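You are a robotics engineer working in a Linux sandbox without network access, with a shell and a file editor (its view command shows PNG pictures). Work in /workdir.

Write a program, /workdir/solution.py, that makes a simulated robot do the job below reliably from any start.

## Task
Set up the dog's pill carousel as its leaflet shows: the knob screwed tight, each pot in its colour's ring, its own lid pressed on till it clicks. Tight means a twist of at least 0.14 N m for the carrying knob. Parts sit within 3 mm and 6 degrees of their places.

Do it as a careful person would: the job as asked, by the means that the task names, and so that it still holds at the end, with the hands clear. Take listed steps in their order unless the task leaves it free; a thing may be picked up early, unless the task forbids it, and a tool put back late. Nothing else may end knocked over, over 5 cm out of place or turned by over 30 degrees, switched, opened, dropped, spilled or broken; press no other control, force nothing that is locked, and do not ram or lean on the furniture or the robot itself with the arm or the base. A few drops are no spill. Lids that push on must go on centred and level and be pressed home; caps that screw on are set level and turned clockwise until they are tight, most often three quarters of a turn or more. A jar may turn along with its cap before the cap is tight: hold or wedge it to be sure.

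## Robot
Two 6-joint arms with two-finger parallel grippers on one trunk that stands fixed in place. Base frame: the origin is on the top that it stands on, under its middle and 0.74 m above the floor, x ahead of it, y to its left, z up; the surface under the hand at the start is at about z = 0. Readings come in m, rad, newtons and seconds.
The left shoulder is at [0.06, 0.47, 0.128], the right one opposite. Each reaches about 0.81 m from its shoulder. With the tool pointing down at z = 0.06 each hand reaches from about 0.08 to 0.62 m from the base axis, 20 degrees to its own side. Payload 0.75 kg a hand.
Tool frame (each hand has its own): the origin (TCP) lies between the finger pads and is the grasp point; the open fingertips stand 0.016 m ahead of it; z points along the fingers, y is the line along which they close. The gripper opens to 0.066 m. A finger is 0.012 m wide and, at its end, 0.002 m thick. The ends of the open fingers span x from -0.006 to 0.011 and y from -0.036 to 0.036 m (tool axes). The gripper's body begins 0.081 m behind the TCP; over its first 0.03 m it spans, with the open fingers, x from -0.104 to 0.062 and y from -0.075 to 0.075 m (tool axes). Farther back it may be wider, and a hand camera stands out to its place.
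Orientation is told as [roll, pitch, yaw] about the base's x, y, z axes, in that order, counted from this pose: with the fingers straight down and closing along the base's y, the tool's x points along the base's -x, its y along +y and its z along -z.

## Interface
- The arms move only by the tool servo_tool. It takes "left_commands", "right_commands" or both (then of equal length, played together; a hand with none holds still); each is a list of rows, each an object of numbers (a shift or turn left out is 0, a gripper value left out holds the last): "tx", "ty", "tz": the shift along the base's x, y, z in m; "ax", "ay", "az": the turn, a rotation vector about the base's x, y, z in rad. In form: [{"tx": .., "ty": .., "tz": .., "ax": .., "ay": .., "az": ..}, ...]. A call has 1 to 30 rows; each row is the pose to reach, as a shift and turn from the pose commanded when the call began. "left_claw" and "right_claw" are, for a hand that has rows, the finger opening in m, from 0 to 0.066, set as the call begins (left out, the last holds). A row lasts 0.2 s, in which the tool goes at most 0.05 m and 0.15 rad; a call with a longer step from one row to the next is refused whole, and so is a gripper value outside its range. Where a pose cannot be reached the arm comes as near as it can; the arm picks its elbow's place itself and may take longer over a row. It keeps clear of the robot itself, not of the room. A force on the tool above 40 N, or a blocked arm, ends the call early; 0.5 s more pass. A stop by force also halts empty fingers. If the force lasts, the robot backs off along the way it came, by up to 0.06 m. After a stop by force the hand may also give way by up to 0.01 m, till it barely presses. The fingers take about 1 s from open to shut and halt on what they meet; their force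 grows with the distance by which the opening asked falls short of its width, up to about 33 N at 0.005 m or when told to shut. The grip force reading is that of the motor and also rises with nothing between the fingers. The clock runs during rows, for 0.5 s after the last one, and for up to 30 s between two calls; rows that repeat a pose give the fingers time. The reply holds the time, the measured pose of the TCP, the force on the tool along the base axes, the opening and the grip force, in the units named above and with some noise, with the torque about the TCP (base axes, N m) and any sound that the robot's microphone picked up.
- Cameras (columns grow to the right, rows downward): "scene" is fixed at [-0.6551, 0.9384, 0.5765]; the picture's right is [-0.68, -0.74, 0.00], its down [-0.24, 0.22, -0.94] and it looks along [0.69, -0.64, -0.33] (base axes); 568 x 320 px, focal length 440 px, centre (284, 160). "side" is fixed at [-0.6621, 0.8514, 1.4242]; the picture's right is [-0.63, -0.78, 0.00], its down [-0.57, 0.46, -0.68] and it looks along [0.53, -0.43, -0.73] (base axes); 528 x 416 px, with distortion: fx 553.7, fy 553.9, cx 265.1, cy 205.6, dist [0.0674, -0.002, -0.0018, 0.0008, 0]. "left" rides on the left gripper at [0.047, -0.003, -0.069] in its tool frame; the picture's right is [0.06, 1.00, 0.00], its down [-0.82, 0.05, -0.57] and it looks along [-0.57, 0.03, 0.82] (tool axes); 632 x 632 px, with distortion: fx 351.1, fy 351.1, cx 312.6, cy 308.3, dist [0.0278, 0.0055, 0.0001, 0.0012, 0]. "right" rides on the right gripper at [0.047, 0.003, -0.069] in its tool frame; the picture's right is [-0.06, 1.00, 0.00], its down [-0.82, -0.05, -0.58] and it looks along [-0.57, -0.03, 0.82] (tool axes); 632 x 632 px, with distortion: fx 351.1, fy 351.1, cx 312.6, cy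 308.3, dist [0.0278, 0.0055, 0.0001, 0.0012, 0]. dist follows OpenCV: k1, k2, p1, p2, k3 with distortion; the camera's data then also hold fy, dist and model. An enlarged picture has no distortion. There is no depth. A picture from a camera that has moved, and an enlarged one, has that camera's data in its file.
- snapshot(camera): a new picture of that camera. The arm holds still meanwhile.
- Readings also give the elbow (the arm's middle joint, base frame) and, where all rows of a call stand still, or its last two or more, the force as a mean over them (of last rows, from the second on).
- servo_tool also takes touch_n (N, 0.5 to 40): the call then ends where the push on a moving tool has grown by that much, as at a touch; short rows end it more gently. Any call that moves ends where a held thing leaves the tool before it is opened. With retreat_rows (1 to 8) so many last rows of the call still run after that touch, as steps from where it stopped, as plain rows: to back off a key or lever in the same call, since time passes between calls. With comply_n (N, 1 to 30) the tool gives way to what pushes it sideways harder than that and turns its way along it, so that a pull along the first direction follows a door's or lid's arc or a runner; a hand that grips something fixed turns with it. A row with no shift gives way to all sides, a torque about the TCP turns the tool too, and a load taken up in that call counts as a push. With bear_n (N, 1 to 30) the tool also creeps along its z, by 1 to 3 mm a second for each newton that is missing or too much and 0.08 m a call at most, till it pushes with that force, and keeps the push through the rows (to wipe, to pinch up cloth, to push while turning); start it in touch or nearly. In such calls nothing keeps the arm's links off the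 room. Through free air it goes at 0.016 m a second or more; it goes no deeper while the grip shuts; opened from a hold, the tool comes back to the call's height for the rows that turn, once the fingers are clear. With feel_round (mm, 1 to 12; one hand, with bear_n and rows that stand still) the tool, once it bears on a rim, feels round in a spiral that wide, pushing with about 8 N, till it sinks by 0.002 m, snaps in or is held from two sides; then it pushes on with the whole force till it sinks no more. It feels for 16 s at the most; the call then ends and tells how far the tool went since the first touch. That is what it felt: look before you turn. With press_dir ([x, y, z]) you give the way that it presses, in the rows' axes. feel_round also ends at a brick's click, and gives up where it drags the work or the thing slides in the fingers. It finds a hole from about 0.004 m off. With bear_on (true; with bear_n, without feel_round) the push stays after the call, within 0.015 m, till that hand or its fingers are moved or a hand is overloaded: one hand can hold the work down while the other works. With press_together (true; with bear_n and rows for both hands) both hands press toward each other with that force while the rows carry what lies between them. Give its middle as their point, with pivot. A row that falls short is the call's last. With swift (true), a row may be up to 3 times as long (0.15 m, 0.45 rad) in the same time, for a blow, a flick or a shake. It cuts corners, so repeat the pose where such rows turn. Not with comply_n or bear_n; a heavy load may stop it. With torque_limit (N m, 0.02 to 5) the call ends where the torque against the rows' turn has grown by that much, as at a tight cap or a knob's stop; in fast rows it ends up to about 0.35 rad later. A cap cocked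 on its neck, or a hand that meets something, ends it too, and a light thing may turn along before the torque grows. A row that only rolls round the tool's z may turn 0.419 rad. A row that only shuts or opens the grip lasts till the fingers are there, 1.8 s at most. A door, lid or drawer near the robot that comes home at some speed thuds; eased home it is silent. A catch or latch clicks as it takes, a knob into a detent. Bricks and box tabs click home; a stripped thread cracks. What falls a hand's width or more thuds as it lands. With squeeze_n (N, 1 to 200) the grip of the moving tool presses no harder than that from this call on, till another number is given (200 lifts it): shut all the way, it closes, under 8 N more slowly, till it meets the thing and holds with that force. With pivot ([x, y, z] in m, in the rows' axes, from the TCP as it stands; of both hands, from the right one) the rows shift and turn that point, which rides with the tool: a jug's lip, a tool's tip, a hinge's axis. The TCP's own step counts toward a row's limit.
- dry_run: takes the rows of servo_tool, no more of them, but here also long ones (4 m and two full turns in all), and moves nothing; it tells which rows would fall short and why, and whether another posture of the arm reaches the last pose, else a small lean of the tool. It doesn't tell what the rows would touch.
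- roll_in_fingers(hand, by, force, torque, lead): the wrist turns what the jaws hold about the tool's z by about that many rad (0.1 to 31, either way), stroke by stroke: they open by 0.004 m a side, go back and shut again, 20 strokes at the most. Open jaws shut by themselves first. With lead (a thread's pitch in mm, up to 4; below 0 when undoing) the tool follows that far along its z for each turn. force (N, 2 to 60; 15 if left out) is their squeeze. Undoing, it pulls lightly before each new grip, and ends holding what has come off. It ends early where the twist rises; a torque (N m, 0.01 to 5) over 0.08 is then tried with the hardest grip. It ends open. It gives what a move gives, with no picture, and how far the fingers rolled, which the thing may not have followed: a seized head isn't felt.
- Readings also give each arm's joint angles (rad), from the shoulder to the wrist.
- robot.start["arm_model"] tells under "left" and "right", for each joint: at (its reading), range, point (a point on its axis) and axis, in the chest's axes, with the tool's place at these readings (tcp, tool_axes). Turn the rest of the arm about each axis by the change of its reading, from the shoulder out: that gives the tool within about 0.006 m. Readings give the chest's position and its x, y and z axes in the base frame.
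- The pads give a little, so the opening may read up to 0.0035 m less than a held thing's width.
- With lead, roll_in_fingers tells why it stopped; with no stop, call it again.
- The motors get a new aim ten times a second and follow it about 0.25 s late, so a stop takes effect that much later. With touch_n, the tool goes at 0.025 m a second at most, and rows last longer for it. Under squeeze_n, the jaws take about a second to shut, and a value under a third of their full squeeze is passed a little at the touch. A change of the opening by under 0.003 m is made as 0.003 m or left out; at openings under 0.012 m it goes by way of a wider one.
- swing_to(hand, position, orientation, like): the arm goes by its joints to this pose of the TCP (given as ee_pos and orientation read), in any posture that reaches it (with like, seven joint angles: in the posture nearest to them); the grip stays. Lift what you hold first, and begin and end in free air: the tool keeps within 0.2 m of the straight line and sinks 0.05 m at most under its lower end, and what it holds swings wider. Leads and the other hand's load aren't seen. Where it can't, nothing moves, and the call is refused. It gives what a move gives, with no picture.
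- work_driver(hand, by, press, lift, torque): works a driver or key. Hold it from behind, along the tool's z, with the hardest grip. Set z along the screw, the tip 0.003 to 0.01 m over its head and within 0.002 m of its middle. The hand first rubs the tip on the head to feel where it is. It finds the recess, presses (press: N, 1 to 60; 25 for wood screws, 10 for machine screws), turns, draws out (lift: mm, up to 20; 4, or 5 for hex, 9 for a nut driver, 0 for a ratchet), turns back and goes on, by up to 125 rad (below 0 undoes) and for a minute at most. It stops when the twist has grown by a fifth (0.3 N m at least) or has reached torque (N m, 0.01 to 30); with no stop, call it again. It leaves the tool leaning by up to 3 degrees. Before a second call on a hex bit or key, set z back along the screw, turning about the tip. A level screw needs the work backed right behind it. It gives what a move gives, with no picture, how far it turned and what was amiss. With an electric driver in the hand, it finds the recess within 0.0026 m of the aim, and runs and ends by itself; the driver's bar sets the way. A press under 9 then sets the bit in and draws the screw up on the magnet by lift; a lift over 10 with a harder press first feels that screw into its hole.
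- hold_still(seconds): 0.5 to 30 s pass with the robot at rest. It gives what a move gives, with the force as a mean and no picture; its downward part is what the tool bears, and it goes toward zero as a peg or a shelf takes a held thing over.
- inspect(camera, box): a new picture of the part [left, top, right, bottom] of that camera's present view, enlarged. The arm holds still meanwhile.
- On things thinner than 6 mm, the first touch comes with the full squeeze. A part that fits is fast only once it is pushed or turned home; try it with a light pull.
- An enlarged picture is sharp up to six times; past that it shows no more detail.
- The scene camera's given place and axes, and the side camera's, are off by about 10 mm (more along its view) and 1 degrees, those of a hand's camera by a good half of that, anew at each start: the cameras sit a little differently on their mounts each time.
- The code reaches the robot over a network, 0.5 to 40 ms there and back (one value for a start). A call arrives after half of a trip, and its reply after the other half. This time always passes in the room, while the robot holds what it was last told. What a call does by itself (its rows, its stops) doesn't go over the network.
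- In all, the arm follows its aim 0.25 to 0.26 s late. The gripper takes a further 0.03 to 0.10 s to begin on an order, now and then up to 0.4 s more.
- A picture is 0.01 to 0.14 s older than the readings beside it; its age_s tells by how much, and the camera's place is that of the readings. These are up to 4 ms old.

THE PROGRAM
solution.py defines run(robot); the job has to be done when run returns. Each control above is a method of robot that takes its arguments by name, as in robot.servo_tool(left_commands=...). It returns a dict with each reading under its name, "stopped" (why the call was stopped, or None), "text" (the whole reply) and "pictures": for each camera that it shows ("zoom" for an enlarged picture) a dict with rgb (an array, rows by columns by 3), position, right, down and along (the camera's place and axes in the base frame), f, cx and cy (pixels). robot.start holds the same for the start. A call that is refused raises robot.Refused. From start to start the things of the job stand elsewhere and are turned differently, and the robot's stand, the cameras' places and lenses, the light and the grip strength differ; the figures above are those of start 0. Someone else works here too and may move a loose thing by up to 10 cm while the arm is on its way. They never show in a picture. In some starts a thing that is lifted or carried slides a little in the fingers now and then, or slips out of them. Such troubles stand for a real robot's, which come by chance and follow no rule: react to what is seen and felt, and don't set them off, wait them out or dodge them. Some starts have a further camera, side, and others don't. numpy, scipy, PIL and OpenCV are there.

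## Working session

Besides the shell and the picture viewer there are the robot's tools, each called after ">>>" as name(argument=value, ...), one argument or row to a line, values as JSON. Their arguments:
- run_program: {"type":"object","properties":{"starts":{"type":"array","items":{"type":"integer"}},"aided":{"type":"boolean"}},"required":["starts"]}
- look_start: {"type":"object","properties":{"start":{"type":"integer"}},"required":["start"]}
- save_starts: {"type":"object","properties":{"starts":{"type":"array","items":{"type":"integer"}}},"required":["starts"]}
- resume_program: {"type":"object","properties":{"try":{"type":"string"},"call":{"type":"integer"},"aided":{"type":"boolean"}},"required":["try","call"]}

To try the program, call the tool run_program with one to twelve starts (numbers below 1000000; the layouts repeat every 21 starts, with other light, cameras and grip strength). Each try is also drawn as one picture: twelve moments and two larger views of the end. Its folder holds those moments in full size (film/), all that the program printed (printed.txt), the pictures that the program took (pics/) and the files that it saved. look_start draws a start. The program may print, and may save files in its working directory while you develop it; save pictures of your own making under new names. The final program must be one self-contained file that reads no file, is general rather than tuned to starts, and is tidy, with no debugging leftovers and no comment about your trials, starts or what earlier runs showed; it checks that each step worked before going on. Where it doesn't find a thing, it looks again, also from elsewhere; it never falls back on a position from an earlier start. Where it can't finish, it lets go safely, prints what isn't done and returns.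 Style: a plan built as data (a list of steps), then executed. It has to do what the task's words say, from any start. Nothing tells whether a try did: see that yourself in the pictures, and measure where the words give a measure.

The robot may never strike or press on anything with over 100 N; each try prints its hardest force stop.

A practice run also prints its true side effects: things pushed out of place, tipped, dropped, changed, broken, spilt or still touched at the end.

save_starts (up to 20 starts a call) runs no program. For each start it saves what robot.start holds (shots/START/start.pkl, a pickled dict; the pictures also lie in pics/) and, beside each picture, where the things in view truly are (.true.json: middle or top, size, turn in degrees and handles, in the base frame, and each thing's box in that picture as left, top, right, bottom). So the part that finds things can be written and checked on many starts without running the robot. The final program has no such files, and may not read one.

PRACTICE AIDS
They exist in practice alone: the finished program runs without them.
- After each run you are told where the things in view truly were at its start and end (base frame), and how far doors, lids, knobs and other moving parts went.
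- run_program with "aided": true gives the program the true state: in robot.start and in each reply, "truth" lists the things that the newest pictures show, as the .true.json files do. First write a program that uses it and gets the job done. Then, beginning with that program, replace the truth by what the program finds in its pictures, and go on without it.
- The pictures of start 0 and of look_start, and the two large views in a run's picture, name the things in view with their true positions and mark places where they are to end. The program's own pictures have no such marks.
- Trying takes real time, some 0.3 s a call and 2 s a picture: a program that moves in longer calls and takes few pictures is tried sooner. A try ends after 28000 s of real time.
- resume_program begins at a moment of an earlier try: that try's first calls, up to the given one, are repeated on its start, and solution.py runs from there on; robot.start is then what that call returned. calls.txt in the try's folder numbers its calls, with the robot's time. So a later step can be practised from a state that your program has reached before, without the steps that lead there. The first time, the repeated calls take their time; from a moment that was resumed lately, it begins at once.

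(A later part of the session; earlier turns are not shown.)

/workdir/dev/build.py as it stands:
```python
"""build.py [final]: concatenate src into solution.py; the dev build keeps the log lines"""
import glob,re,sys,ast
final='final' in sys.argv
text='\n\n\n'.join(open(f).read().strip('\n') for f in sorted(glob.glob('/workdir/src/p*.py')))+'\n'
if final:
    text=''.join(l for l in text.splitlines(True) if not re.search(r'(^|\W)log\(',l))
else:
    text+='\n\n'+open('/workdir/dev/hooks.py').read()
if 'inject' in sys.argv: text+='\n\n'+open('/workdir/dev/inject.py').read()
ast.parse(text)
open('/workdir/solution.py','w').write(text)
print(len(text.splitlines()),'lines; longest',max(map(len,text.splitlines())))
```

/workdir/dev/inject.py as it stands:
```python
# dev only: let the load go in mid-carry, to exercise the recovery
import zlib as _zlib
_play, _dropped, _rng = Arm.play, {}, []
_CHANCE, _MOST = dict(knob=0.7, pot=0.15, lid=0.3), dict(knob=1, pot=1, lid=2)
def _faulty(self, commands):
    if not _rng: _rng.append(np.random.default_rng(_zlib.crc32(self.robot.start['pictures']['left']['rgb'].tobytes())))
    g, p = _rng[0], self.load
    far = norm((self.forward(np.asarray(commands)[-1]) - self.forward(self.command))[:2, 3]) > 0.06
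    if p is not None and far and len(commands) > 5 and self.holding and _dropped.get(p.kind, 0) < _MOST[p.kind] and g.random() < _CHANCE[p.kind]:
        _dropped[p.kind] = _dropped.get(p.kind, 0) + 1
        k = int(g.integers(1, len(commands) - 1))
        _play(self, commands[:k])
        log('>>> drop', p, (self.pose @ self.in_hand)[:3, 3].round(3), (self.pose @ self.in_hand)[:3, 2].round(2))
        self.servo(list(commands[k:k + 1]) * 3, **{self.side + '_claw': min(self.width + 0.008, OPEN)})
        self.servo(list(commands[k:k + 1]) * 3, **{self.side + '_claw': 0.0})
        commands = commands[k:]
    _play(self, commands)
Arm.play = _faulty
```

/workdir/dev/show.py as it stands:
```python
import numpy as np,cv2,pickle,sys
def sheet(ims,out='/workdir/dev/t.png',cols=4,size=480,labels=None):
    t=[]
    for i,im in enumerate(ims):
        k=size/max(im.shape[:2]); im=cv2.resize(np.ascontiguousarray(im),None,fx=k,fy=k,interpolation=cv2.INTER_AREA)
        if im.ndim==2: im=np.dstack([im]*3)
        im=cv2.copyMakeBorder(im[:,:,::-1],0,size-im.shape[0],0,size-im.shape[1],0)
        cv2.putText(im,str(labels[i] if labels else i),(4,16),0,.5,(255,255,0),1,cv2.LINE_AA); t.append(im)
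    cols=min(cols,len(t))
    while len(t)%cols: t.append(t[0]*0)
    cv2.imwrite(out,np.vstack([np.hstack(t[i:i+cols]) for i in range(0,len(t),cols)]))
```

```bash
cd /workdir; cp -r src src_bak_035b; sed -i 's/dict(knob=0.7, pot=0.15, lid=0.3), dict(knob=1, pot=1, lid=2)/dict(knob=0.0, pot=0.12, lid=0.4), dict(knob=1, pot=1, lid=2)/' dev/inject.py; python dev/build.py inject
```

```text
1966 lines; longest 342
```

>>> run_program(
  starts=[2,4,6,9,10,14],
)

```text
start 2: the program ran to its end; ended at 1609 s after 948 calls; force stops 0; side effects: none; picture: runs/036_start2/film.png
truly, at the start (base frame, m): pill carousel base middle [0.318, -0.156, 0.016], turned 89.0 degrees; day pot middle [0.401, 0.061, 0.017], turned -178.0 degrees; day pot middle [0.243, 0.018, 0.017], turned 36.0 degrees; day pot middle [0.397, 0.125, 0.017], turned 102.0 degrees; day pot middle [0.332, 0.013, 0.017], turned -122.0 degrees; day pot middle [0.374, -0.326, 0.017], turned -153.0 degrees; day pot middle [0.166, 0.108, 0.017], turned 87.0 degrees; day pot middle [0.074, -0.109, 0.017], turned -78.0 degrees; day lid middle [0.273, -0.422, 0.006], turned 23.0 degrees; day lid middle [0.444, -0.497, 0.006], turned 46.0 degrees; day lid middle [0.493, -0.125, 0.006], turned -162.0 degrees; day lid middle [0.439, -0.394, 0.006], turned -99.0 degrees; day lid middle [0.319, -0.548, 0.006], turned -25.0 degrees; day lid middle [0.051, -0.221, 0.006], turned 114.0 degrees; day lid middle [0.354, -0.393, 0.006], turned -5.0 degrees; carrying knob middle [0.203, -0.437, 0.017], turned -95.0 degrees
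truly, at the end (base frame, m): pill carousel base middle [0.319, -0.156, 0.016], turned 89.0 degrees; day pot middle [0.257, -0.155, 0.037], turned 70.0 degrees; day pot middle [0.282, -0.108, 0.037], turned -89.0 degrees; day pot middle [0.334, -0.098, 0.037], turned -68.0 degrees; day pot middle [0.374, -0.131, 0.037], turned -3.0 degrees; day pot middle [0.373, -0.184, 0.037], turned -25.0 degrees; day pot middle [0.331, -0.216, 0.037], turned 101.0 degrees; day pot middle [0.279, -0.203, 0.037], turned -128.0 degrees; day lid middle [0.257, -0.155, 0.051], turned -8.0 degrees; day lid middle [0.282, -0.108, 0.051], turned -27.0 degrees; day lid middle [0.334, -0.098, 0.051], turned -3.0 degrees; day lid middle [0.374, -0.131, 0.051], turned 73.0 degrees; day lid middle [0.373, -0.184, 0.051], turned 45.0 degrees; day lid middle [0.331, -0.216, 0.051], turned 101.0 degrees; day lid middle [0.279, -0.203, 0.051], turned 15.0 degrees; carrying knob middle [0.319, -0.156, 0.06], turned -35.0 degrees
seat the orange pot: the orange pot has slipped
press the blue lid on: the blue lid has slipped
press the blue lid on: the blue lid has slipped
press the blue lid on: the blue lid is not to be seen
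The pill carousel is set up.

start 4: the program ran to its end; ended at 1411 s after 802 calls; force stops 0; side effects: none; picture: runs/036_start4/film.png
truly, at the start (base frame, m): pill carousel base middle [0.338, -0.072, 0.016], turned 93.0 degrees; day pot middle [0.521, -0.022, 0.017], turned 12.0 degrees; day pot middle [0.515, 0.271, 0.017], turned -101.0 degrees; day pot middle [0.596, 0.155, 0.017], turned 89.0 degrees; day pot middle [0.181, 0.169, 0.017], turned -141.0 degrees; day pot middle [0.157, 0.279, 0.017], turned -1.0 degrees; day pot middle [0.098, 0.002, 0.017], turned -143.0 degrees; day pot middle [0.302, 0.15, 0.017], turned -176.0 degrees; day lid middle [0.524, -0.133, 0.006], turned 51.0 degrees; day lid middle [0.046, -0.132, 0.006], turned 37.0 degrees; day lid middle [0.434, -0.296, 0.006], turned 141.0 degrees; day lid middle [0.424, -0.402, 0.006], turned 111.0 degrees; day lid middle [0.19, -0.275, 0.006], turned 0.0 degrees; day lid middle [0.278, -0.424, 0.006], turned 18.0 degrees; day lid middle [0.126, -0.083, 0.006], turned -109.0 degrees; carrying knob middle [0.311, -0.283, 0.017], turned 56.0 degrees
truly, at the end (base frame, m): pill carousel base middle [0.338, -0.072, 0.016], turned 93.0 degrees; day pot middle [0.277, -0.075, 0.037], turned -13.0 degrees; day pot middle [0.297, -0.026, 0.037], turned -147.0 degrees; day pot middle [0.347, -0.012, 0.037], turned -149.0 degrees; day pot middle [0.391, -0.042, 0.037], turned -68.0 degrees; day pot middle [0.394, -0.095, 0.037], turned 70.0 degrees; day pot middle [0.354, -0.131, 0.037], turned -78.0 degrees; day pot middle [0.302, -0.122, 0.037], turned 87.0 degrees; day lid middle [0.277, -0.075, 0.051], turned -173.0 degrees; day lid middle [0.297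, -0.026, 0.051], turned -111.0 degrees; day lid middle [0.347, -0.012, 0.051], turned -26.0 degrees; day lid middle [0.391, -0.042, 0.051], turned -71.0 degrees; day lid middle [0.394, -0.095, 0.051], turned 73.0 degrees; day lid middle [0.354, -0.131, 0.051], turned -174.0 degrees; day lid middle [0.302, -0.122, 0.051], turned -156.0 degrees; carrying knob middle [0.338, -0.072, 0.06], turned -47.0 degrees
seat the yellow pot: the yellow pot has slipped
press the purple lid on: the purple lid has slipped
press the purple lid on: the purple lid has moved
The pill carousel is set up.

start 6: the program ran to its end; ended at 1525 s after 896 calls; force stops 0; side effects: none; picture: runs/036_start6/film.png
truly, at the start (base frame, m): pill carousel base middle [0.323, -0.066, 0.016], turned -91.0 degrees; day pot middle [0.422, 0.224, 0.017], turned -135.0 degrees; day pot middle [0.404, 0.3, 0.017], turned 79.0 degrees; day pot middle [0.194, 0.296, 0.017], turned -53.0 degrees; day pot middle [0.205, 0.231, 0.017], turned 4.0 degrees; day pot middle [0.071, 0.134, 0.017], turned 62.0 degrees; day pot middle [0.377, 0.157, 0.017], turned 151.0 degrees; day pot middle [0.223, 0.176, 0.017], turned 178.0 degrees; day lid middle [0.436, -0.313, 0.006], turned 17.0 degrees; day lid middle [0.423, -0.384, 0.006], turned -116.0 degrees; day lid middle [0.442, -0.526, 0.006], turned 169.0 degrees; day lid middle [0.494, -0.208, 0.006], turned 143.0 degrees; day lid middle [0.485, -0.072, 0.006], turned 117.0 degrees; day lid middle [0.056, -0.194, 0.006], turned 14.0 degrees; day lid middle [0.266, -0.244, 0.006], turned -22.0 degrees; carrying knob middle [0.142, -0.171, 0.017], turned -75.0 degrees
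truly, at the end (base frame, m): pill carousel base middle [0.323, -0.065, 0.016], turned -94.0 degrees; day pot middle [0.384, -0.069, 0.037], turned -108.0 degrees; day pot middle [0.358, -0.115, 0.037], turned 55.0 degrees; day pot middle [0.305, -0.124, 0.037], turned -104.0 degrees; day pot middle [0.266, -0.088, 0.037], turned -50.0 degrees; day pot middle [0.27, -0.035, 0.037], turned 118.0 degrees; day pot middle [0.313, -0.004, 0.037], turned 83.0 degrees; day pot middle [0.364, -0.02, 0.037], turned 95.0 degrees; day lid middle [0.384, -0.069, 0.051], turned 143.0 degrees; day lid middle [0.358, -0.115, 0.051], turned -31.0 degrees; day lid middle [0.305, -0.124, 0.051], turned -136.0 degrees; day lid middle [0.266, -0.088, 0.051], turned 78.0 degrees; day lid middle [0.27, -0.035, 0.051], turned 53.0 degrees; day lid middle [0.313, -0.004, 0.051], turned 180.0 degrees; day lid middle [0.364, -0.02, 0.051], turned -66.0 degrees; carrying knob middle [0.323, -0.065, 0.06], turned -64.0 degrees
seat the purple pot: the purple pot has slipped
seat the purple pot: the left arm was stopped: stopped in row 4 (left hand): the held thing left the tool; the commanded pose is now the measured one
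press the pink lid on: the pink lid has slipped
press the pink lid on: the pink lid has slipped
The pill carousel is set up.

start 9: the program ran to its end; ended at 1560 s after 882 calls; force stops 0; side effects: none; picture: runs/036_start9/film.png
truly, at the start (base frame, m): pill carousel base middle [0.363, 0.016, 0.016], turned -5.0 degrees; day pot middle [0.118, 0.216, 0.017], turned -159.0 degrees; day pot middle [0.227, -0.164, 0.017], turned -158.0 degrees; day pot middle [0.116, 0.29, 0.017], turned 122.0 degrees; day pot middle [0.489, 0.203, 0.017], turned -126.0 degrees; day pot middle [0.26, 0.188, 0.017], turned 81.0 degrees; day pot middle [0.329, 0.173, 0.017], turned -111.0 degrees; day pot middle [0.249, 0.421, 0.017], turned -166.0 degrees; day lid middle [0.4, -0.2, 0.006], turned 180.0 degrees; day lid middle [0.385, -0.358, 0.006], turned -106.0 degrees; day lid middle [0.298, -0.151, 0.006], turned -20.0 degrees; day lid middle [0.172, -0.265, 0.006], turned -60.0 degrees; day lid middle [0.24, -0.228, 0.006], turned -6.0 degrees; day lid middle [0.152, -0.072, 0.006], turned -51.0 degrees; day lid middle [0.321, -0.243, 0.006], turned 86.0 degrees; carrying knob middle [0.452, -0.295, 0.017], turned -80.0 degrees
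truly, at the end (base frame, m): pill carousel base middle [0.363, 0.016, 0.016], turned -5.0 degrees; day pot middle [0.368, 0.077, 0.037], turned -154.0 degrees; day pot middle [0.413, 0.049, 0.037], turned 159.0 degrees; day pot middle [0.421, -0.002, 0.037], turned -78.0 degrees; day pot middle [0.384, -0.041, 0.037], turned -1.0 degrees; day pot middle [0.331, -0.037, 0.037], turned -133.0 degrees; day pot middle [0.302, 0.007, 0.037], turned -55.0 degrees; day pot middle [0.318, 0.058, 0.037], turned 149.0 degrees; day lid middle [0.368, 0.077, 0.051], turned 93.0 degrees; day lid middle [0.413, 0.049, 0.051], turned -130.0 degrees; day lid middle [0.421, -0.002, 0.051], turned 35.0 degrees; day lid middle [0.384, -0.041, 0.051], turned -34.0 degrees; day lid middle [0.331, -0.037, 0.051], turned 31.0 degrees; day lid middle [0.302, 0.007, 0.051], turned -95.0 degrees; day lid middle [0.318, 0.058, 0.051], turned 103.0 degrees; carrying knob middle [0.363, 0.016, 0.06], turned -15.0 degrees
seat the red pot: the red pot has moved
seat the yellow pot: the yellow pot has slipped
seat the yellow pot: the yellow pot has moved
press the pink lid on: the pink lid has slipped
press the red lid on: the red lid has slipped
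The pill carousel is set up.

start 10: the program ran to its end; ended at 1476 s after 859 calls; force stops 0; side effects: none; picture: runs/036_start10/film.png
truly, at the start (base frame, m): pill carousel base middle [0.221, -0.055, 0.016], turned -104.0 degrees; day pot middle [0.09, 0.261, 0.017], turned 124.0 degrees; day pot middle [0.41, -0.025, 0.017], turned 94.0 degrees; day pot middle [0.437, 0.22, 0.017], turned -78.0 degrees; day pot middle [0.018, 0.126, 0.017], turned -9.0 degrees; day pot middle [0.407, -0.112, 0.017], turned 178.0 degrees; day pot middle [0.182, 0.17, 0.017], turned 103.0 degrees; day pot middle [0.253, 0.251, 0.017], turned -176.0 degrees; day lid middle [0.028, -0.318, 0.006], turned -161.0 degrees; day lid middle [0.312, -0.495, 0.006], turned 180.0 degrees; day lid middle [0.242, -0.273, 0.006], turned 93.0 degrees; day lid middle [0.02, -0.16, 0.006], turned 96.0 degrees; day lid middle [0.363, -0.256, 0.006], turned 145.0 degrees; day lid middle [0.14, -0.252, 0.006], turned -54.0 degrees; day lid middle [0.17, -0.349, 0.006], turned -167.0 degrees; carrying knob middle [0.443, -0.348, 0.017], turned -137.0 degrees
truly, at the end (base frame, m): pill carousel base middle [0.221, -0.055, 0.016], turned -104.0 degrees; day pot middle [0.28, -0.07, 0.037], turned 162.0 degrees; day pot middle [0.247, -0.111, 0.037], turned 40.0 degrees; day pot middle [0.193, -0.11, 0.037], turned -18.0 degrees; day pot middle [0.161, -0.067, 0.037], turned 69.0 degrees; day pot middle [0.174, -0.016, 0.037], turned 12.0 degrees; day pot middle [0.222, 0.006, 0.037], turned 89.0 degrees; day pot middle [0.27, -0.018, 0.037], turned 79.0 degrees; day lid middle [0.28, -0.07, 0.051], turned -134.0 degrees; day lid middle [0.247, -0.111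, 0.051], turned -85.0 degrees; day lid middle [0.193, -0.11, 0.051], turned 79.0 degrees; day lid middle [0.161, -0.067, 0.051], turned 12.0 degrees; day lid middle [0.174, -0.016, 0.051], turned 82.0 degrees; day lid middle [0.222, 0.006, 0.051], turned 171.0 degrees; day lid middle [0.27, -0.018, 0.051], turned -1.0 degrees; carrying knob middle [0.221, -0.055, 0.06], turned 64.0 degrees
seat the yellow pot: the yellow pot has slipped
press the red lid on: the red lid has slipped
press the red lid on: the red lid has moved
press the red lid on: the red lid has moved
press the red lid on: the red lid has slipped
The pill carousel is set up.

start 14: the program ran to its end; ended at 1741 s after 934 calls; force stops 0; side effects: none; picture: runs/036_start14/film.png
truly, at the start (base frame, m): pill carousel base middle [0.182, -0.095, 0.016], turned -98.0 degrees; day pot middle [0.186, 0.173, 0.017], turned -72.0 degrees; day pot middle [-0.103, 0.175, 0.017], turned 172.0 degrees; day pot middle [0.108, 0.194, 0.017], turned -157.0 degrees; day pot middle [0.444, 0.191, 0.017], turned -70.0 degrees; day pot middle [-0.094, 0.078, 0.017], turned 14.0 degrees; day pot middle [0.363, 0.216, 0.017], turned -89.0 degrees; day pot middle [0.1, 0.072, 0.017], turned -90.0 degrees; day lid middle [0.352, -0.115, 0.006], turned -138.0 degrees; day lid middle [0.21, -0.279, 0.006], turned -91.0 degrees; day lid middle [0.038, -0.317, 0.006], turned -73.0 degrees; day lid middle [0.003, -0.169, 0.006], turned -110.0 degrees; day lid middle [0.317, -0.4, 0.006], turned -43.0 degrees; day lid middle [0.186, 0.076, 0.006], turned 130.0 degrees; day lid middle [0.229, -0.441, 0.006], turned -162.0 degrees; carrying knob middle [0.33, -0.316, 0.017], turned -148.0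 degrees
truly, at the end (base frame, m): pill carousel base middle [0.182, -0.095, 0.016], turned -99.0 degrees; day pot middle [0.243, -0.104, 0.037], turned -99.0 degrees; day pot middle [0.213, -0.148, 0.037], turned -88.0 degrees; day pot middle [0.16, -0.152, 0.037], turned -13.0 degrees; day pot middle [0.124, -0.113, 0.037], turned 62.0 degrees; day pot middle [0.131, -0.06, 0.037], turned -134.0 degrees; day pot middle [0.177, -0.034, 0.037], turned -157.0 degrees; day pot middle [0.226, -0.054, 0.037], turned -160.0 degrees; day lid middle [0.243, -0.104, 0.051], turned -76.0 degrees; day lid middle [0.213, -0.148, 0.051], turned -49.0 degrees; day lid middle [0.16, -0.152, 0.051], turned -130.0 degrees; day lid middle [0.124, -0.113, 0.051], turned 173.0 degrees; day lid middle [0.131, -0.06, 0.051], turned -71.0 degrees; day lid middle [0.177, -0.034, 0.051], turned 164.0 degrees; day lid middle [0.226, -0.054, 0.051], turned 171.0 degrees; carrying knob middle [0.182, -0.095, 0.06], turned 118.0 degrees
seat the red pot: the red pot has slipped
seat the red pot: the red pot is not where it was
seat the red pot: the red pot is not where it was
seat the yellow pot: the yellow pot is not where it was
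press the purple lid on: the purple lid has slipped
press the purple lid on: the purple lid has slipped
press the purple lid on: the purple lid has moved
The pill carousel is set up.
```

```bash
cd /workdir/runs; for s in 2 4 6 9 10 14; do echo "== $s"; grep -E ">>>|TROUBLE|found (the|base)|  now|relay" 036_start$s/out.txt | awk '/>>>/{on=1} on' | grep -v "found base" | cut -c1-150 | sed 's/ q \[\[.*//' | head -40; done
```

```text
== 2
>>> drop the orange pot [ 0.279 -0.09   0.064] [-0.   -0.01  1.  ]
TROUBLE seat the orange pot the orange pot has slipped 752.7 
  #386  found the orange pot [ 0.26  -0.014  0.017] [ 0.  0. -1.] 0.94
the orange pot relay right 0.41 lean 2.46 at [ 0.26  -0.014  0.017] to [0.246 0.007 0.026]
the orange pot relay right 2.53 lean 1.1 at [0.258 0.    0.018] to [0.118 0.03  0.035]
the yellow pot relay left 0.0 lean 0.0 at [0.399 0.12  0.017] to [ 0.231 -0.002  0.032]
>>> drop the blue lid [ 0.379 -0.203  0.089] [ 0.01 -0.01  1.  ]
TROUBLE press the blue lid on the blue lid has slipped 1026.8 
  #560  found the blue lid [ 0.379 -0.261  0.02 ] [-0.34  0.59 -0.73] 0.95
the blue lid relay right 0.8 lean 2.36 at [ 0.379 -0.261  0.02 ] to [ 0.346 -0.582  0.03 ]
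the blue lid relay right 1.31 lean 0.6 at [ 0.351 -0.57   0.021] to [ 0.417 -0.603  0.019]
>>> drop the blue lid [ 0.444 -0.501  0.07 ] [0. 0. 1.]
TROUBLE press the blue lid on the blue lid has slipped 1123.6 
  #623  #625  #627  #629  #631  #633  #635  #637  #639  #642  #644  #646  #648  #650  #652TROUBLE press the blue lid on the blue lid is not to be seen
  #659  #661  #664  #666  found the blue lid [ 0.451 -0.498  0.006] [-0. -0.  1.] 0.78
== 4
>>> drop the yellow pot [0.23  0.033 0.049] [0.   0.02 1.  ]
TROUBLE seat the yellow pot the yellow pot has slipped 820.5 
  #420  found the yellow pot [0.197 0.005 0.017] [0. 0. 1.] 0.87
the green pot relay left 0.0 lean 0.0 at [0.178 0.171 0.017] to [0.231 0.028 0.032]
>>> drop the purple lid [ 0.366 -0.2    0.083] [-0. -0.  1.]
TROUBLE press the purple lid on the purple lid has slipped 1013.1 
  #552  found the purple lid [ 0.37  -0.198  0.006] [-0.01 -0.03  1.  ] 0.96
  now [ 0.429 -0.185  0.007] [-0.  0.  1.] 0.65
TROUBLE press the purple lid on the purple lid has moved 1028.8 
== 6
>>> drop the purple pot [0.37  0.122 0.055] [0. 0. 1.]
TROUBLE seat the purple pot the purple pot has slipped 531.9 
  #245  found the purple pot [0.393 0.192 0.018] [ 0.31  0.95 -0.  ] 1.0
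the purple pot relay left 1.39 lean 2.17 at [0.393 0.192 0.018] to [0.4   0.11  0.028]
the purple pot relay left 0.33 lean 1.0 at [0.41  0.12  0.018] to [0.475 0.155 0.035]
TROUBLE seat the purple pot the left arm was stopped: stopped in row 4 (left hand): the held thing left the tool; the commanded pose is now the measur
  #283  #285  #288  found the purple pot [0.413 0.135 0.018] [0.78 0.62 0.  ] 1.0
the purple pot relay left 0.86 lean 1.0 at [0.413 0.135 0.018] to [0.465 0.145 0.035]
the red pot relay left 0.0 lean 0.0 at [0.42  0.225 0.017] to [ 0.14  -0.032  0.032]
the orange pot relay left 0.0 lean 0.0 at [0.402 0.303 0.017] to [ 0.14  -0.032  0.032]
the yellow pot relay left 0.0 lean 0.0 at [0.192 0.296 0.017] to [ 0.14  -0.032  0.032]
the green pot relay left 0.0 lean 0.0 at [0.204 0.231 0.017] to [ 0.14  -0.032  0.032]
>>> drop the pink lid [ 0.264 -0.241  0.116] [ 0. -0.  1.]
TROUBLE press the pink lid on the pink lid has slipped 1155.6 
  #655  #657  #659  #661  #663  found the pink lid [ 0.269 -0.236  0.006] [-0. -0.  1.] 0.74
>>> drop the pink lid [ 0.269 -0.232  0.085] [0. 0. 1.]
TROUBLE press the pink lid on the pink lid has slipped 1201.3 
  #687  #689  #691  #693  #695  found the pink lid [ 0.268 -0.234  0.006] [-0. -0.  1.] 0.91
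== 9
>>> drop the yellow pot [0.417 0.    0.101] [ 0.01 -0.01  1.  ]
TROUBLE seat the yellow pot the yellow pot has slipped 783.9 
  #382  found the yellow pot [ 0.407 -0.     0.05 ] [0.02 0.08 1.  ] 0.93
  now [ 0.412 -0.     0.044] [-0.44 -0.15  0.89] 0.96
TROUBLE seat the yellow pot the yellow pot has moved 809.6 
the green pot relay left 0.02 lean 0.0 at [0.481 0.209 0.017] to [0.11  0.088 0.032]
the pink lid relay right 0.0 lean 0.0 at [ 0.319 -0.241  0.006] to [0.17  0.032 0.019]
>>> drop the pink lid [0.168 0.037 0.046] [ 0.   -0.01  1.  ]
TROUBLE press the pink lid on the pink lid has slipped 1080.1 
  #575  found the pink lid [0.166 0.038 0.006] [0. 0. 1.] 0.92
the red lid relay right 0.0 lean 0.0 at [ 0.397 -0.197  0.006] to [0.17  0.032 0.019]
>>> drop the red lid [ 0.385 -0.173  0.093] [ 0. -0.  1.]
TROUBLE press the red lid on the red lid has slipped 1161.8 
  #638  found the red lid [ 0.372 -0.154  0.006] [-0.  0.  1.] 0.81
the red lid relay right 0.0 lean 0.0 at [ 0.372 -0.154  0.006] to [ 0.11  -0.088  0.019]
the orange lid relay right 0.0 lean 0.0 at [ 0.385 -0.355  0.006] to [0.17  0.032 0.019]
== 10
>>> drop the yellow pot [0.188 0.111 0.112] [-0.  0.  1.]
TROUBLE seat the yellow pot the yellow pot has slipped 673.9 
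  #351  found the yellow pot [0.245 0.17  0.016] [ 0. -0. -1.] 0.99
the yellow pot relay left 0.41 lean 2.46 at [0.245 0.17  0.017] to [0.333 0.129 0.026]
the yellow pot relay right 2.92 lean 0.7 at [0.322 0.12  0.018] to [ 0.358 -0.359  0.033]
>>> drop the red lid [ 0.244 -0.081  0.128] [ 0.02 -0.01  1.  ]
TROUBLE press the red lid on the red lid has slipped 1031.5 
  #569  found the red lid [ 0.254 -0.088  0.063] [-0.78  0.17 -0.61] 0.9
the red lid relay right 2.93 lean 2.17 at [ 0.254 -0.088  0.063] to [ 0.355 -0.405  0.028]
  now [ 0.254 -0.087  0.062] [-0.22  0.17 -0.96] 0.81
TROUBLE press the red lid on the red lid has moved 1049.2 
the red lid relay right 1.86 lean 2.36 at [ 0.254 -0.087  0.062] to [ 0.475 -0.312  0.03 ]
the red lid relay right 0.95 lean 2.02 at [ 0.47  -0.303  0.021] to [ 0.349 -0.388  0.029]
  now [ 0.466 -0.281  0.006] [ 0. -0. -1.] 1.0
TROUBLE press the red lid on the red lid has moved 1098.4 
the red lid relay right 0.92 lean 2.26 at [ 0.466 -0.281  0.006] to [ 0.346 -0.374  0.027]
>>> drop the red lid [ 0.333 -0.328  0.081] [-0.01 -0.8  -0.61]
TROUBLE press the red lid on the red lid has slipped 1134.2 
  #630  found the red lid [ 0.334 -0.363  0.006] [-0. -0. -1.] 0.96
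the red lid relay right 0.95 lean 2.26 at [ 0.334 -0.363  0.006] to [ 0.413 -0.436  0.027]
the red lid relay right 1.3 lean 0.6 at [ 0.411 -0.422  0.021] to [ 0.418 -0.48   0.019]
== 14
>>> drop the red pot [0.233 0.095 0.064] [-0.  0.  1.]
TROUBLE seat the red pot the red pot has slipped 684.9 
  #327  #329  #332  found the red pot [0.188 0.09  0.018] [-0.84  0.55  0.  ] 0.79
the red pot relay left 3.59 lean 1.0 at [0.188 0.09  0.018] to [0.321 0.007 0.035]
TROUBLE seat the red pot the red pot is not where it was 741.0 
  #347  found the red pot [0.202 0.074 0.018] [ 0.36 -0.93 -0.  ] 0.72
the red pot relay left 4.36 lean 1.1 at [0.202 0.074 0.018] to [0.266 0.035 0.035]
TROUBLE seat the red pot the red pot is not where it was 769.4 
  #358  found the red pot [0.201 0.077 0.017] [-0. -0.  1.] 0.74
the orange pot relay left 0.0 lean 0.0 at [-0.103  0.175  0.017] to [ 0.321 -0.002  0.032]
the yellow pot relay left 0.0 lean 0.0 at [0.107 0.196 0.017] to [ 0.321 -0.002  0.032]
TROUBLE seat the yellow pot the yellow pot is not where it was 974.4 
  #468  found the yellow pot [0.287 0.042 0.017] [-0. -0.  1.] 1.0
the green pot relay left 0.13 lean 0.0 at [0.444 0.194 0.017] to [ 0.321 -0.002  0.032]
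>>> drop the purple lid [ 0.182 -0.004  0.085] [-0.01  0.    1.  ]
TROUBLE press the purple lid on the purple lid has slipped 1203.9 
  #605  found the purple lid [0.218 0.042 0.006] [-0. -0.  1.] 0.7
>>> drop the purple lid [0.207 0.021 0.07 ] [-0.    0.01  1.  ]
TROUBLE press the purple lid on the purple lid has slipped 1251.0 
  #631  #633  found the purple lid [0.202 0.014 0.023] [-0.08 -0.93  0.35] 0.79
the purple lid relay left 3.11 lean 1.57 at [0.202 0.014 0.023] to [0.128 0.147 0.031]
  now [0.202 0.018 0.018] [0.08 0.74 0.67] 0.77
TROUBLE press the purple lid on the purple lid has moved 1284.6 
the purple lid relay right 1.61 lean 0.8 at [0.202 0.018 0.018] to [0.225 0.089 0.022]
```

```bash
cd /workdir/dev; cat ov.py; cat core.py; grep -n -A12 ">>> drop the blue lid \[ 0.444" ../runs/036_start2/out.txt | cut -c1-220; grep -n -A8 ">>> drop the pink lid" ../runs/036_start6/out.txt | cut -c1-220
```

```text
"""ov.py RUN call...: the program's pictures with what it believed drawn in"""
import sys
from core import *
from show import sheet
ims=[]
for c in sys.argv[2:]:
    R,arm,v=replay(sys.argv[1],int(c))
    im=overlay(v,R.bench.solids([arm.load]))
    if arm.load: overlay(v,arm.load.solids(v.tool@arm.in_hand),(255,255,255),im)
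    ims.append(im)
sheet(ims,cols=2 if len(ims)<5 else 3,size=632 if len(ims)<5 else 520,labels=sys.argv[2:])
import glob,pickle,time,os
_log=[None]
def log(*a):
    if os.path.basename(os.getcwd()) in('dev','workdir'): print(*a); return
    if _log[0] is None: _log[0]=open('out.txt','w')
    print(*a,file=_log[0],flush=True)
for _f in sorted(glob.glob('/workdir/src/p*.py')): exec(compile(open(_f).read(),_f,'exec'))
_log0=log; exec(open('/workdir/dev/hooks.py').read())
if os.path.basename(os.getcwd()) in('dev','workdir'): log=_log0; _calls[0]=-1
np.set_printoptions(linewidth=200,suppress=True)
import json
def loadpic(f):
    p=json.load(open(f[:-4]+'.json')); p['rgb']=cv2.imread(f)[:,:,::-1].copy(); return p
class Replay:
    def __init__(s,n): s.start=pickle.load(open(f'/workdir/shots/{n}/start.pkl','rb')) if os.path.exists(f'/workdir/shots/{n}') else None
    def snapshot(s,camera): return {'pictures':{camera:s.pic}}
def overlay(v,solids,col=(0,255,255),im=None,k=1):
    if im is None: im=cv2.resize((v.image*255).astype(np.uint8),None,fx=k,fy=k,interpolation=cv2.INTER_CUBIC)
    for s in solids:
        p,_=v.outline(s)
        if len(p): cv2.polylines(im,[((v.pixels(p)*k+(k-1)/2)*16).round().astype(np.int32)],True,col,1,cv2.LINE_AA,4)
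    return im
def states(run):
    out=[]
    with open(f'/workdir/runs/{run}/states.pkl','rb') as f:
        while True:
            try: out.append(pickle.load(f))
            except Exception: return out
def startof(run): return int(run.split('start')[1].split('_')[0])
def job_at(run,s):
    R=Job(Replay(startof(run) if startof(run)<100 else startof(run)%21)); _restore(R,s)
    return R
def picfile(run,call):
    import pp
    return next(f for n,t,f in pp.pics(run)[1] if n==call)
def replay(run,call):
    """(job, arm, view) as they were at the picture of that call"""
    n,side,s=next(x for x in states(run) if x[0]==call and x[1] in('left','right'))
    R=job_at(run,s); arm=R.arms[side=='right']; arm.robot.pic=loadpic(picfile(run,call))
    return R,arm,arm.look()
def rep(arm,tag=''):
    r=arm.reply; s=arm.side
    log(' ',tag,'t',r['clock'],'p',(arm.pose[:3,3]*1000).round(1),'F',r[s+'_contact_force'],'M',r[s+'_moment'],'w',arm.width,r['stopped'],r.get('heard'))
def resumed(robot,run,call):
    """rebuild the controller at a resumed moment (a STEP line's call number)"""
    s=[x for x in states(run) if x[0]==call][-1][2]
    R=job_at(run,s); _calls[0]=0; _jobs[:]=[R]
    for a in R.arms: a.robot=_Counted(robot); a.reply=robot.start if a.side+'_ee_pos' in robot.start else a.reply
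    return R
487:>>> drop the blue lid [ 0.444 -0.501  0.07 ] [0. 0. 1.]
488-  #615  held 0.0 0.0 71 [ 0.  0.  0.  0.  0. -0.] 0.0
489-TROUBLE press the blue lid on the blue lid has slipped 1123.6 
490-STEP press the blue lid on 615
491-  anchor False None [ 0.4  0.3 -1.   0.   0.6  0.4]
492-  anchor False None [-1.   0.8 -3.6  1.5  4.6 -6.3]
493-  #621  found base [ 0.318 -0.16   0.   ] 0.53
494-  #623  #625  #627  #629  #631  #633  #635  #637  #639  #642  #644  #646  #648  #650  #652TROUBLE press the blue lid on the blue lid is not to be seen 1173.9 
495-STEP press the blue lid on 652
496-  anchor False None [ 0.   0.  -0.4  0.   0.3  0. ]
497-  anchor False None [ 2.5  2.1  2.6  1.9 -2.8  1.4]
498-  #657  found base [ 0.318 -0.159  0.   ] 0.65
499-  #659  #661  #664  #666  found the blue lid [ 0.451 -0.498  0.006] [-0. -0.  1.] 0.78
524:>>> drop the pink lid [ 0.264 -0.241  0.116] [ 0. -0.  1.]
525-  #647  held 0.0 0.0 44 [ 0.  0. -0. -0.  0.  0.] 0.0
526-TROUBLE press the pink lid on the pink lid has slipped 1155.6 
527-STEP press the pink lid on 647
528-  anchor False None [ 5.1 -3.1  5.2 -4.1  1.9  2.1]
529-  anchor False None [-0.   0.5 -4.   3.2  8.6 -0.3]
530-  #653  found base [ 0.324 -0.063  0.   ] 0.59
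531-  #655  #657  #659  #661  #663  found the pink lid [ 0.269 -0.236  0.006] [-0. -0.  1.] 0.74
532-  ideal right 1.21
--
541:>>> drop the pink lid [ 0.269 -0.232  0.085] [0. 0. 1.]
542-  #679  held 0.0 0.0 45 [ 0.  0. -0. -0.  0.  0.] 0.0
543-TROUBLE press the pink lid on the pink lid has slipped 1201.3 
544-STEP press the pink lid on 679
545-  anchor False None [ 3.6 -2.2 -2.1 -1.  -0.7  1.6]
546-  anchor False None [-0.6  0.2  0.3  2.2 -0.1 -2.7]
547-  #685  found base [ 0.324 -0.063 -0.   ] 0.57
548-  #687  #689  #691  #693  #695  found the pink lid [ 0.268 -0.234  0.006] [-0. -0.  1.] 0.91
549-  ideal right 1.43
```

```bash
cd /workdir/dev; python ov.py 036_start2 629 631 633 659 664 666 2>&1 | tail -3
```

```text
  pic -1
  pic -1
  pic -1
```

View /workdir/dev/t.png

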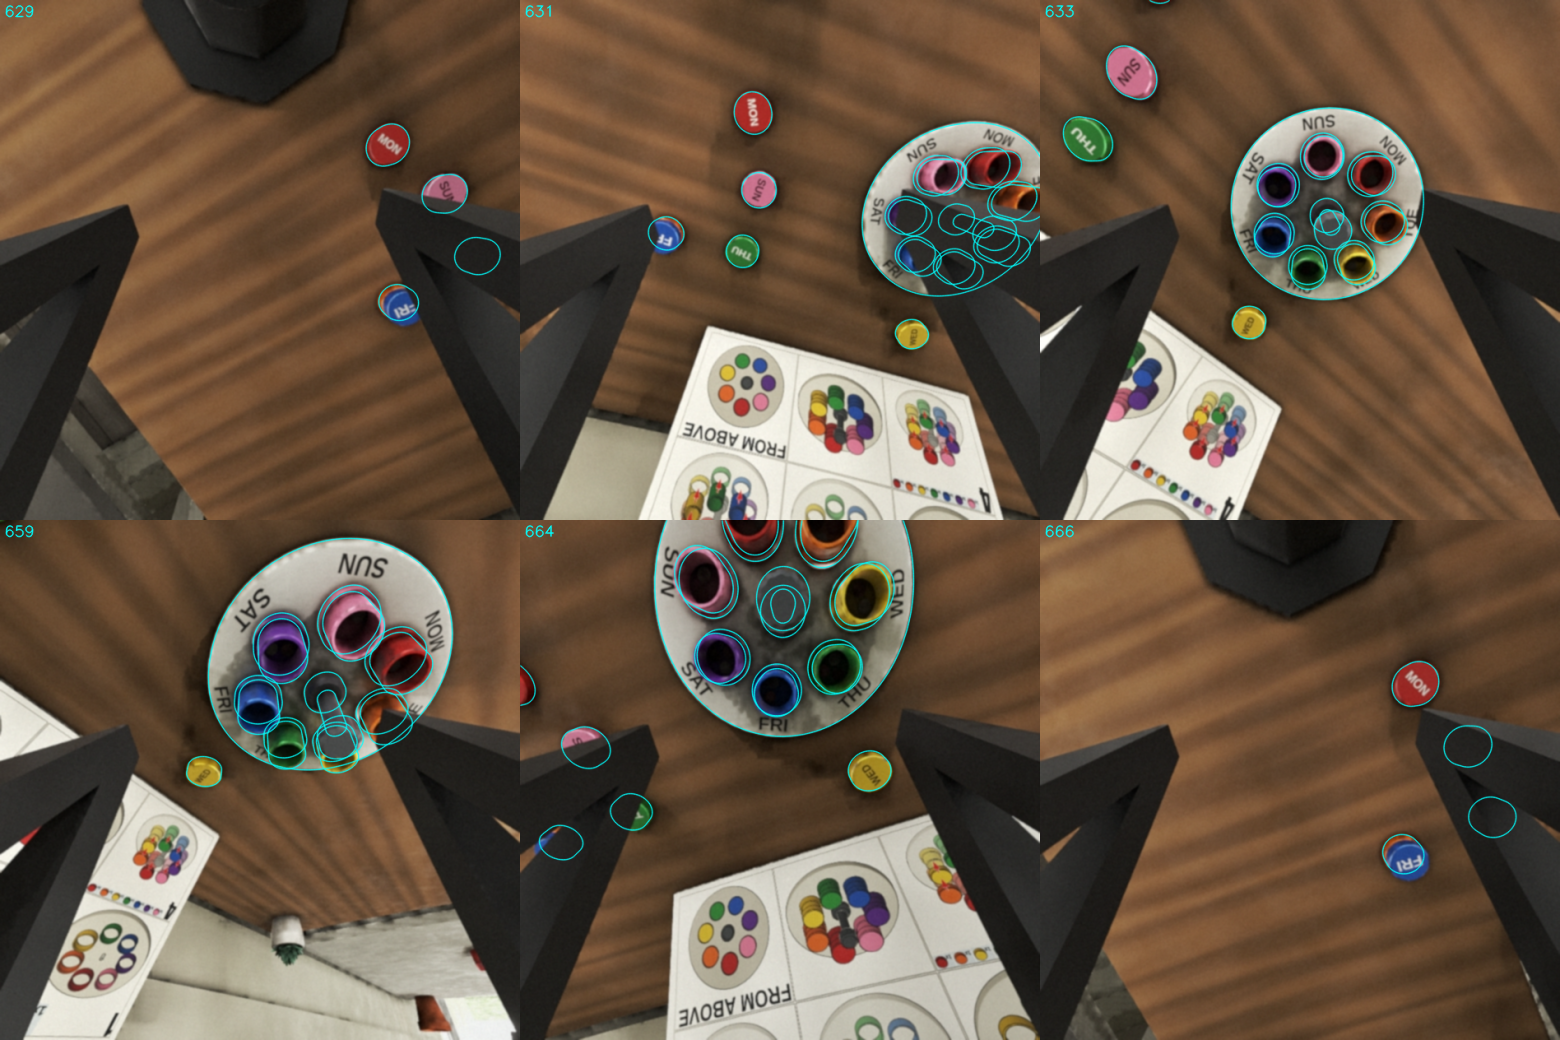

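```bash
cd /workdir; python dev/build.py final; python -m pyflakes solution.py 2>&1 | head; python - <<'E'
import ast,re,collections
src=open('/workdir/solution.py').read()
t=ast.parse(src)
words=collections.Counter(re.findall(r'[A-Za-z_]\w*',src))
# names defined once and never used
for n in ast.walk(t):
    if isinstance(n,(ast.FunctionDef,ast.ClassDef)) and words[n.name]<2 and not n.name.startswith('__'): print('unused def',n.name)
for n in t.body:
    if isinstance(n,ast.Assign):
        for x in ast.walk(n.targets[0]):
            if isinstance(x,ast.Name) and words[x.id]<2: print('unused const',x.id)
    if isinstance(n,(ast.Import,ast.ImportFrom)):
        for a in n.names:
            if words[a.asname or a.name]<2: print('unused import',a.name)
for f in ast.walk(t):
    if isinstance(f,ast.FunctionDef):
        st={x.id for x in ast.walk(f) if isinstance(x,ast.Name) and isinstance(x.ctx,ast.Store)}|{a.arg for a in f.args.args}
        ld={x.id for x in ast.walk(f) if isinstance(x,ast.Name) and isinstance(x.ctx,ast.Load)}
        u=st-ld-{'_','self'}
        if u: print('unused local',f.name,u)
at=collections.Counter(x.attr for x in ast.walk(t) if isinstance(x,ast.Attribute) and isinstance(x.ctx,ast.Load))
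for x in ast.walk(t):
    if isinstance(x,ast.Attribute) and isinstance(x.ctx,ast.Store) and not at[x.attr]: print('unread attr',x.attr)
print([ (i+1,len(l)) for i,l in enumerate(src.splitlines()) if len(l)>120])
print(re.findall(r'.*(?:open\(|pickle|_dump|truth|imwrite|print\().*',src))
E
```

```text
1877 lines; longest 120
python3.13: No module named pyflakes
[]
['                print(f"{step.name}: {trouble}")', '    print("Not done: " + "; ".join(job.undone) if job.undone else "The pill carousel is set up.")']
```

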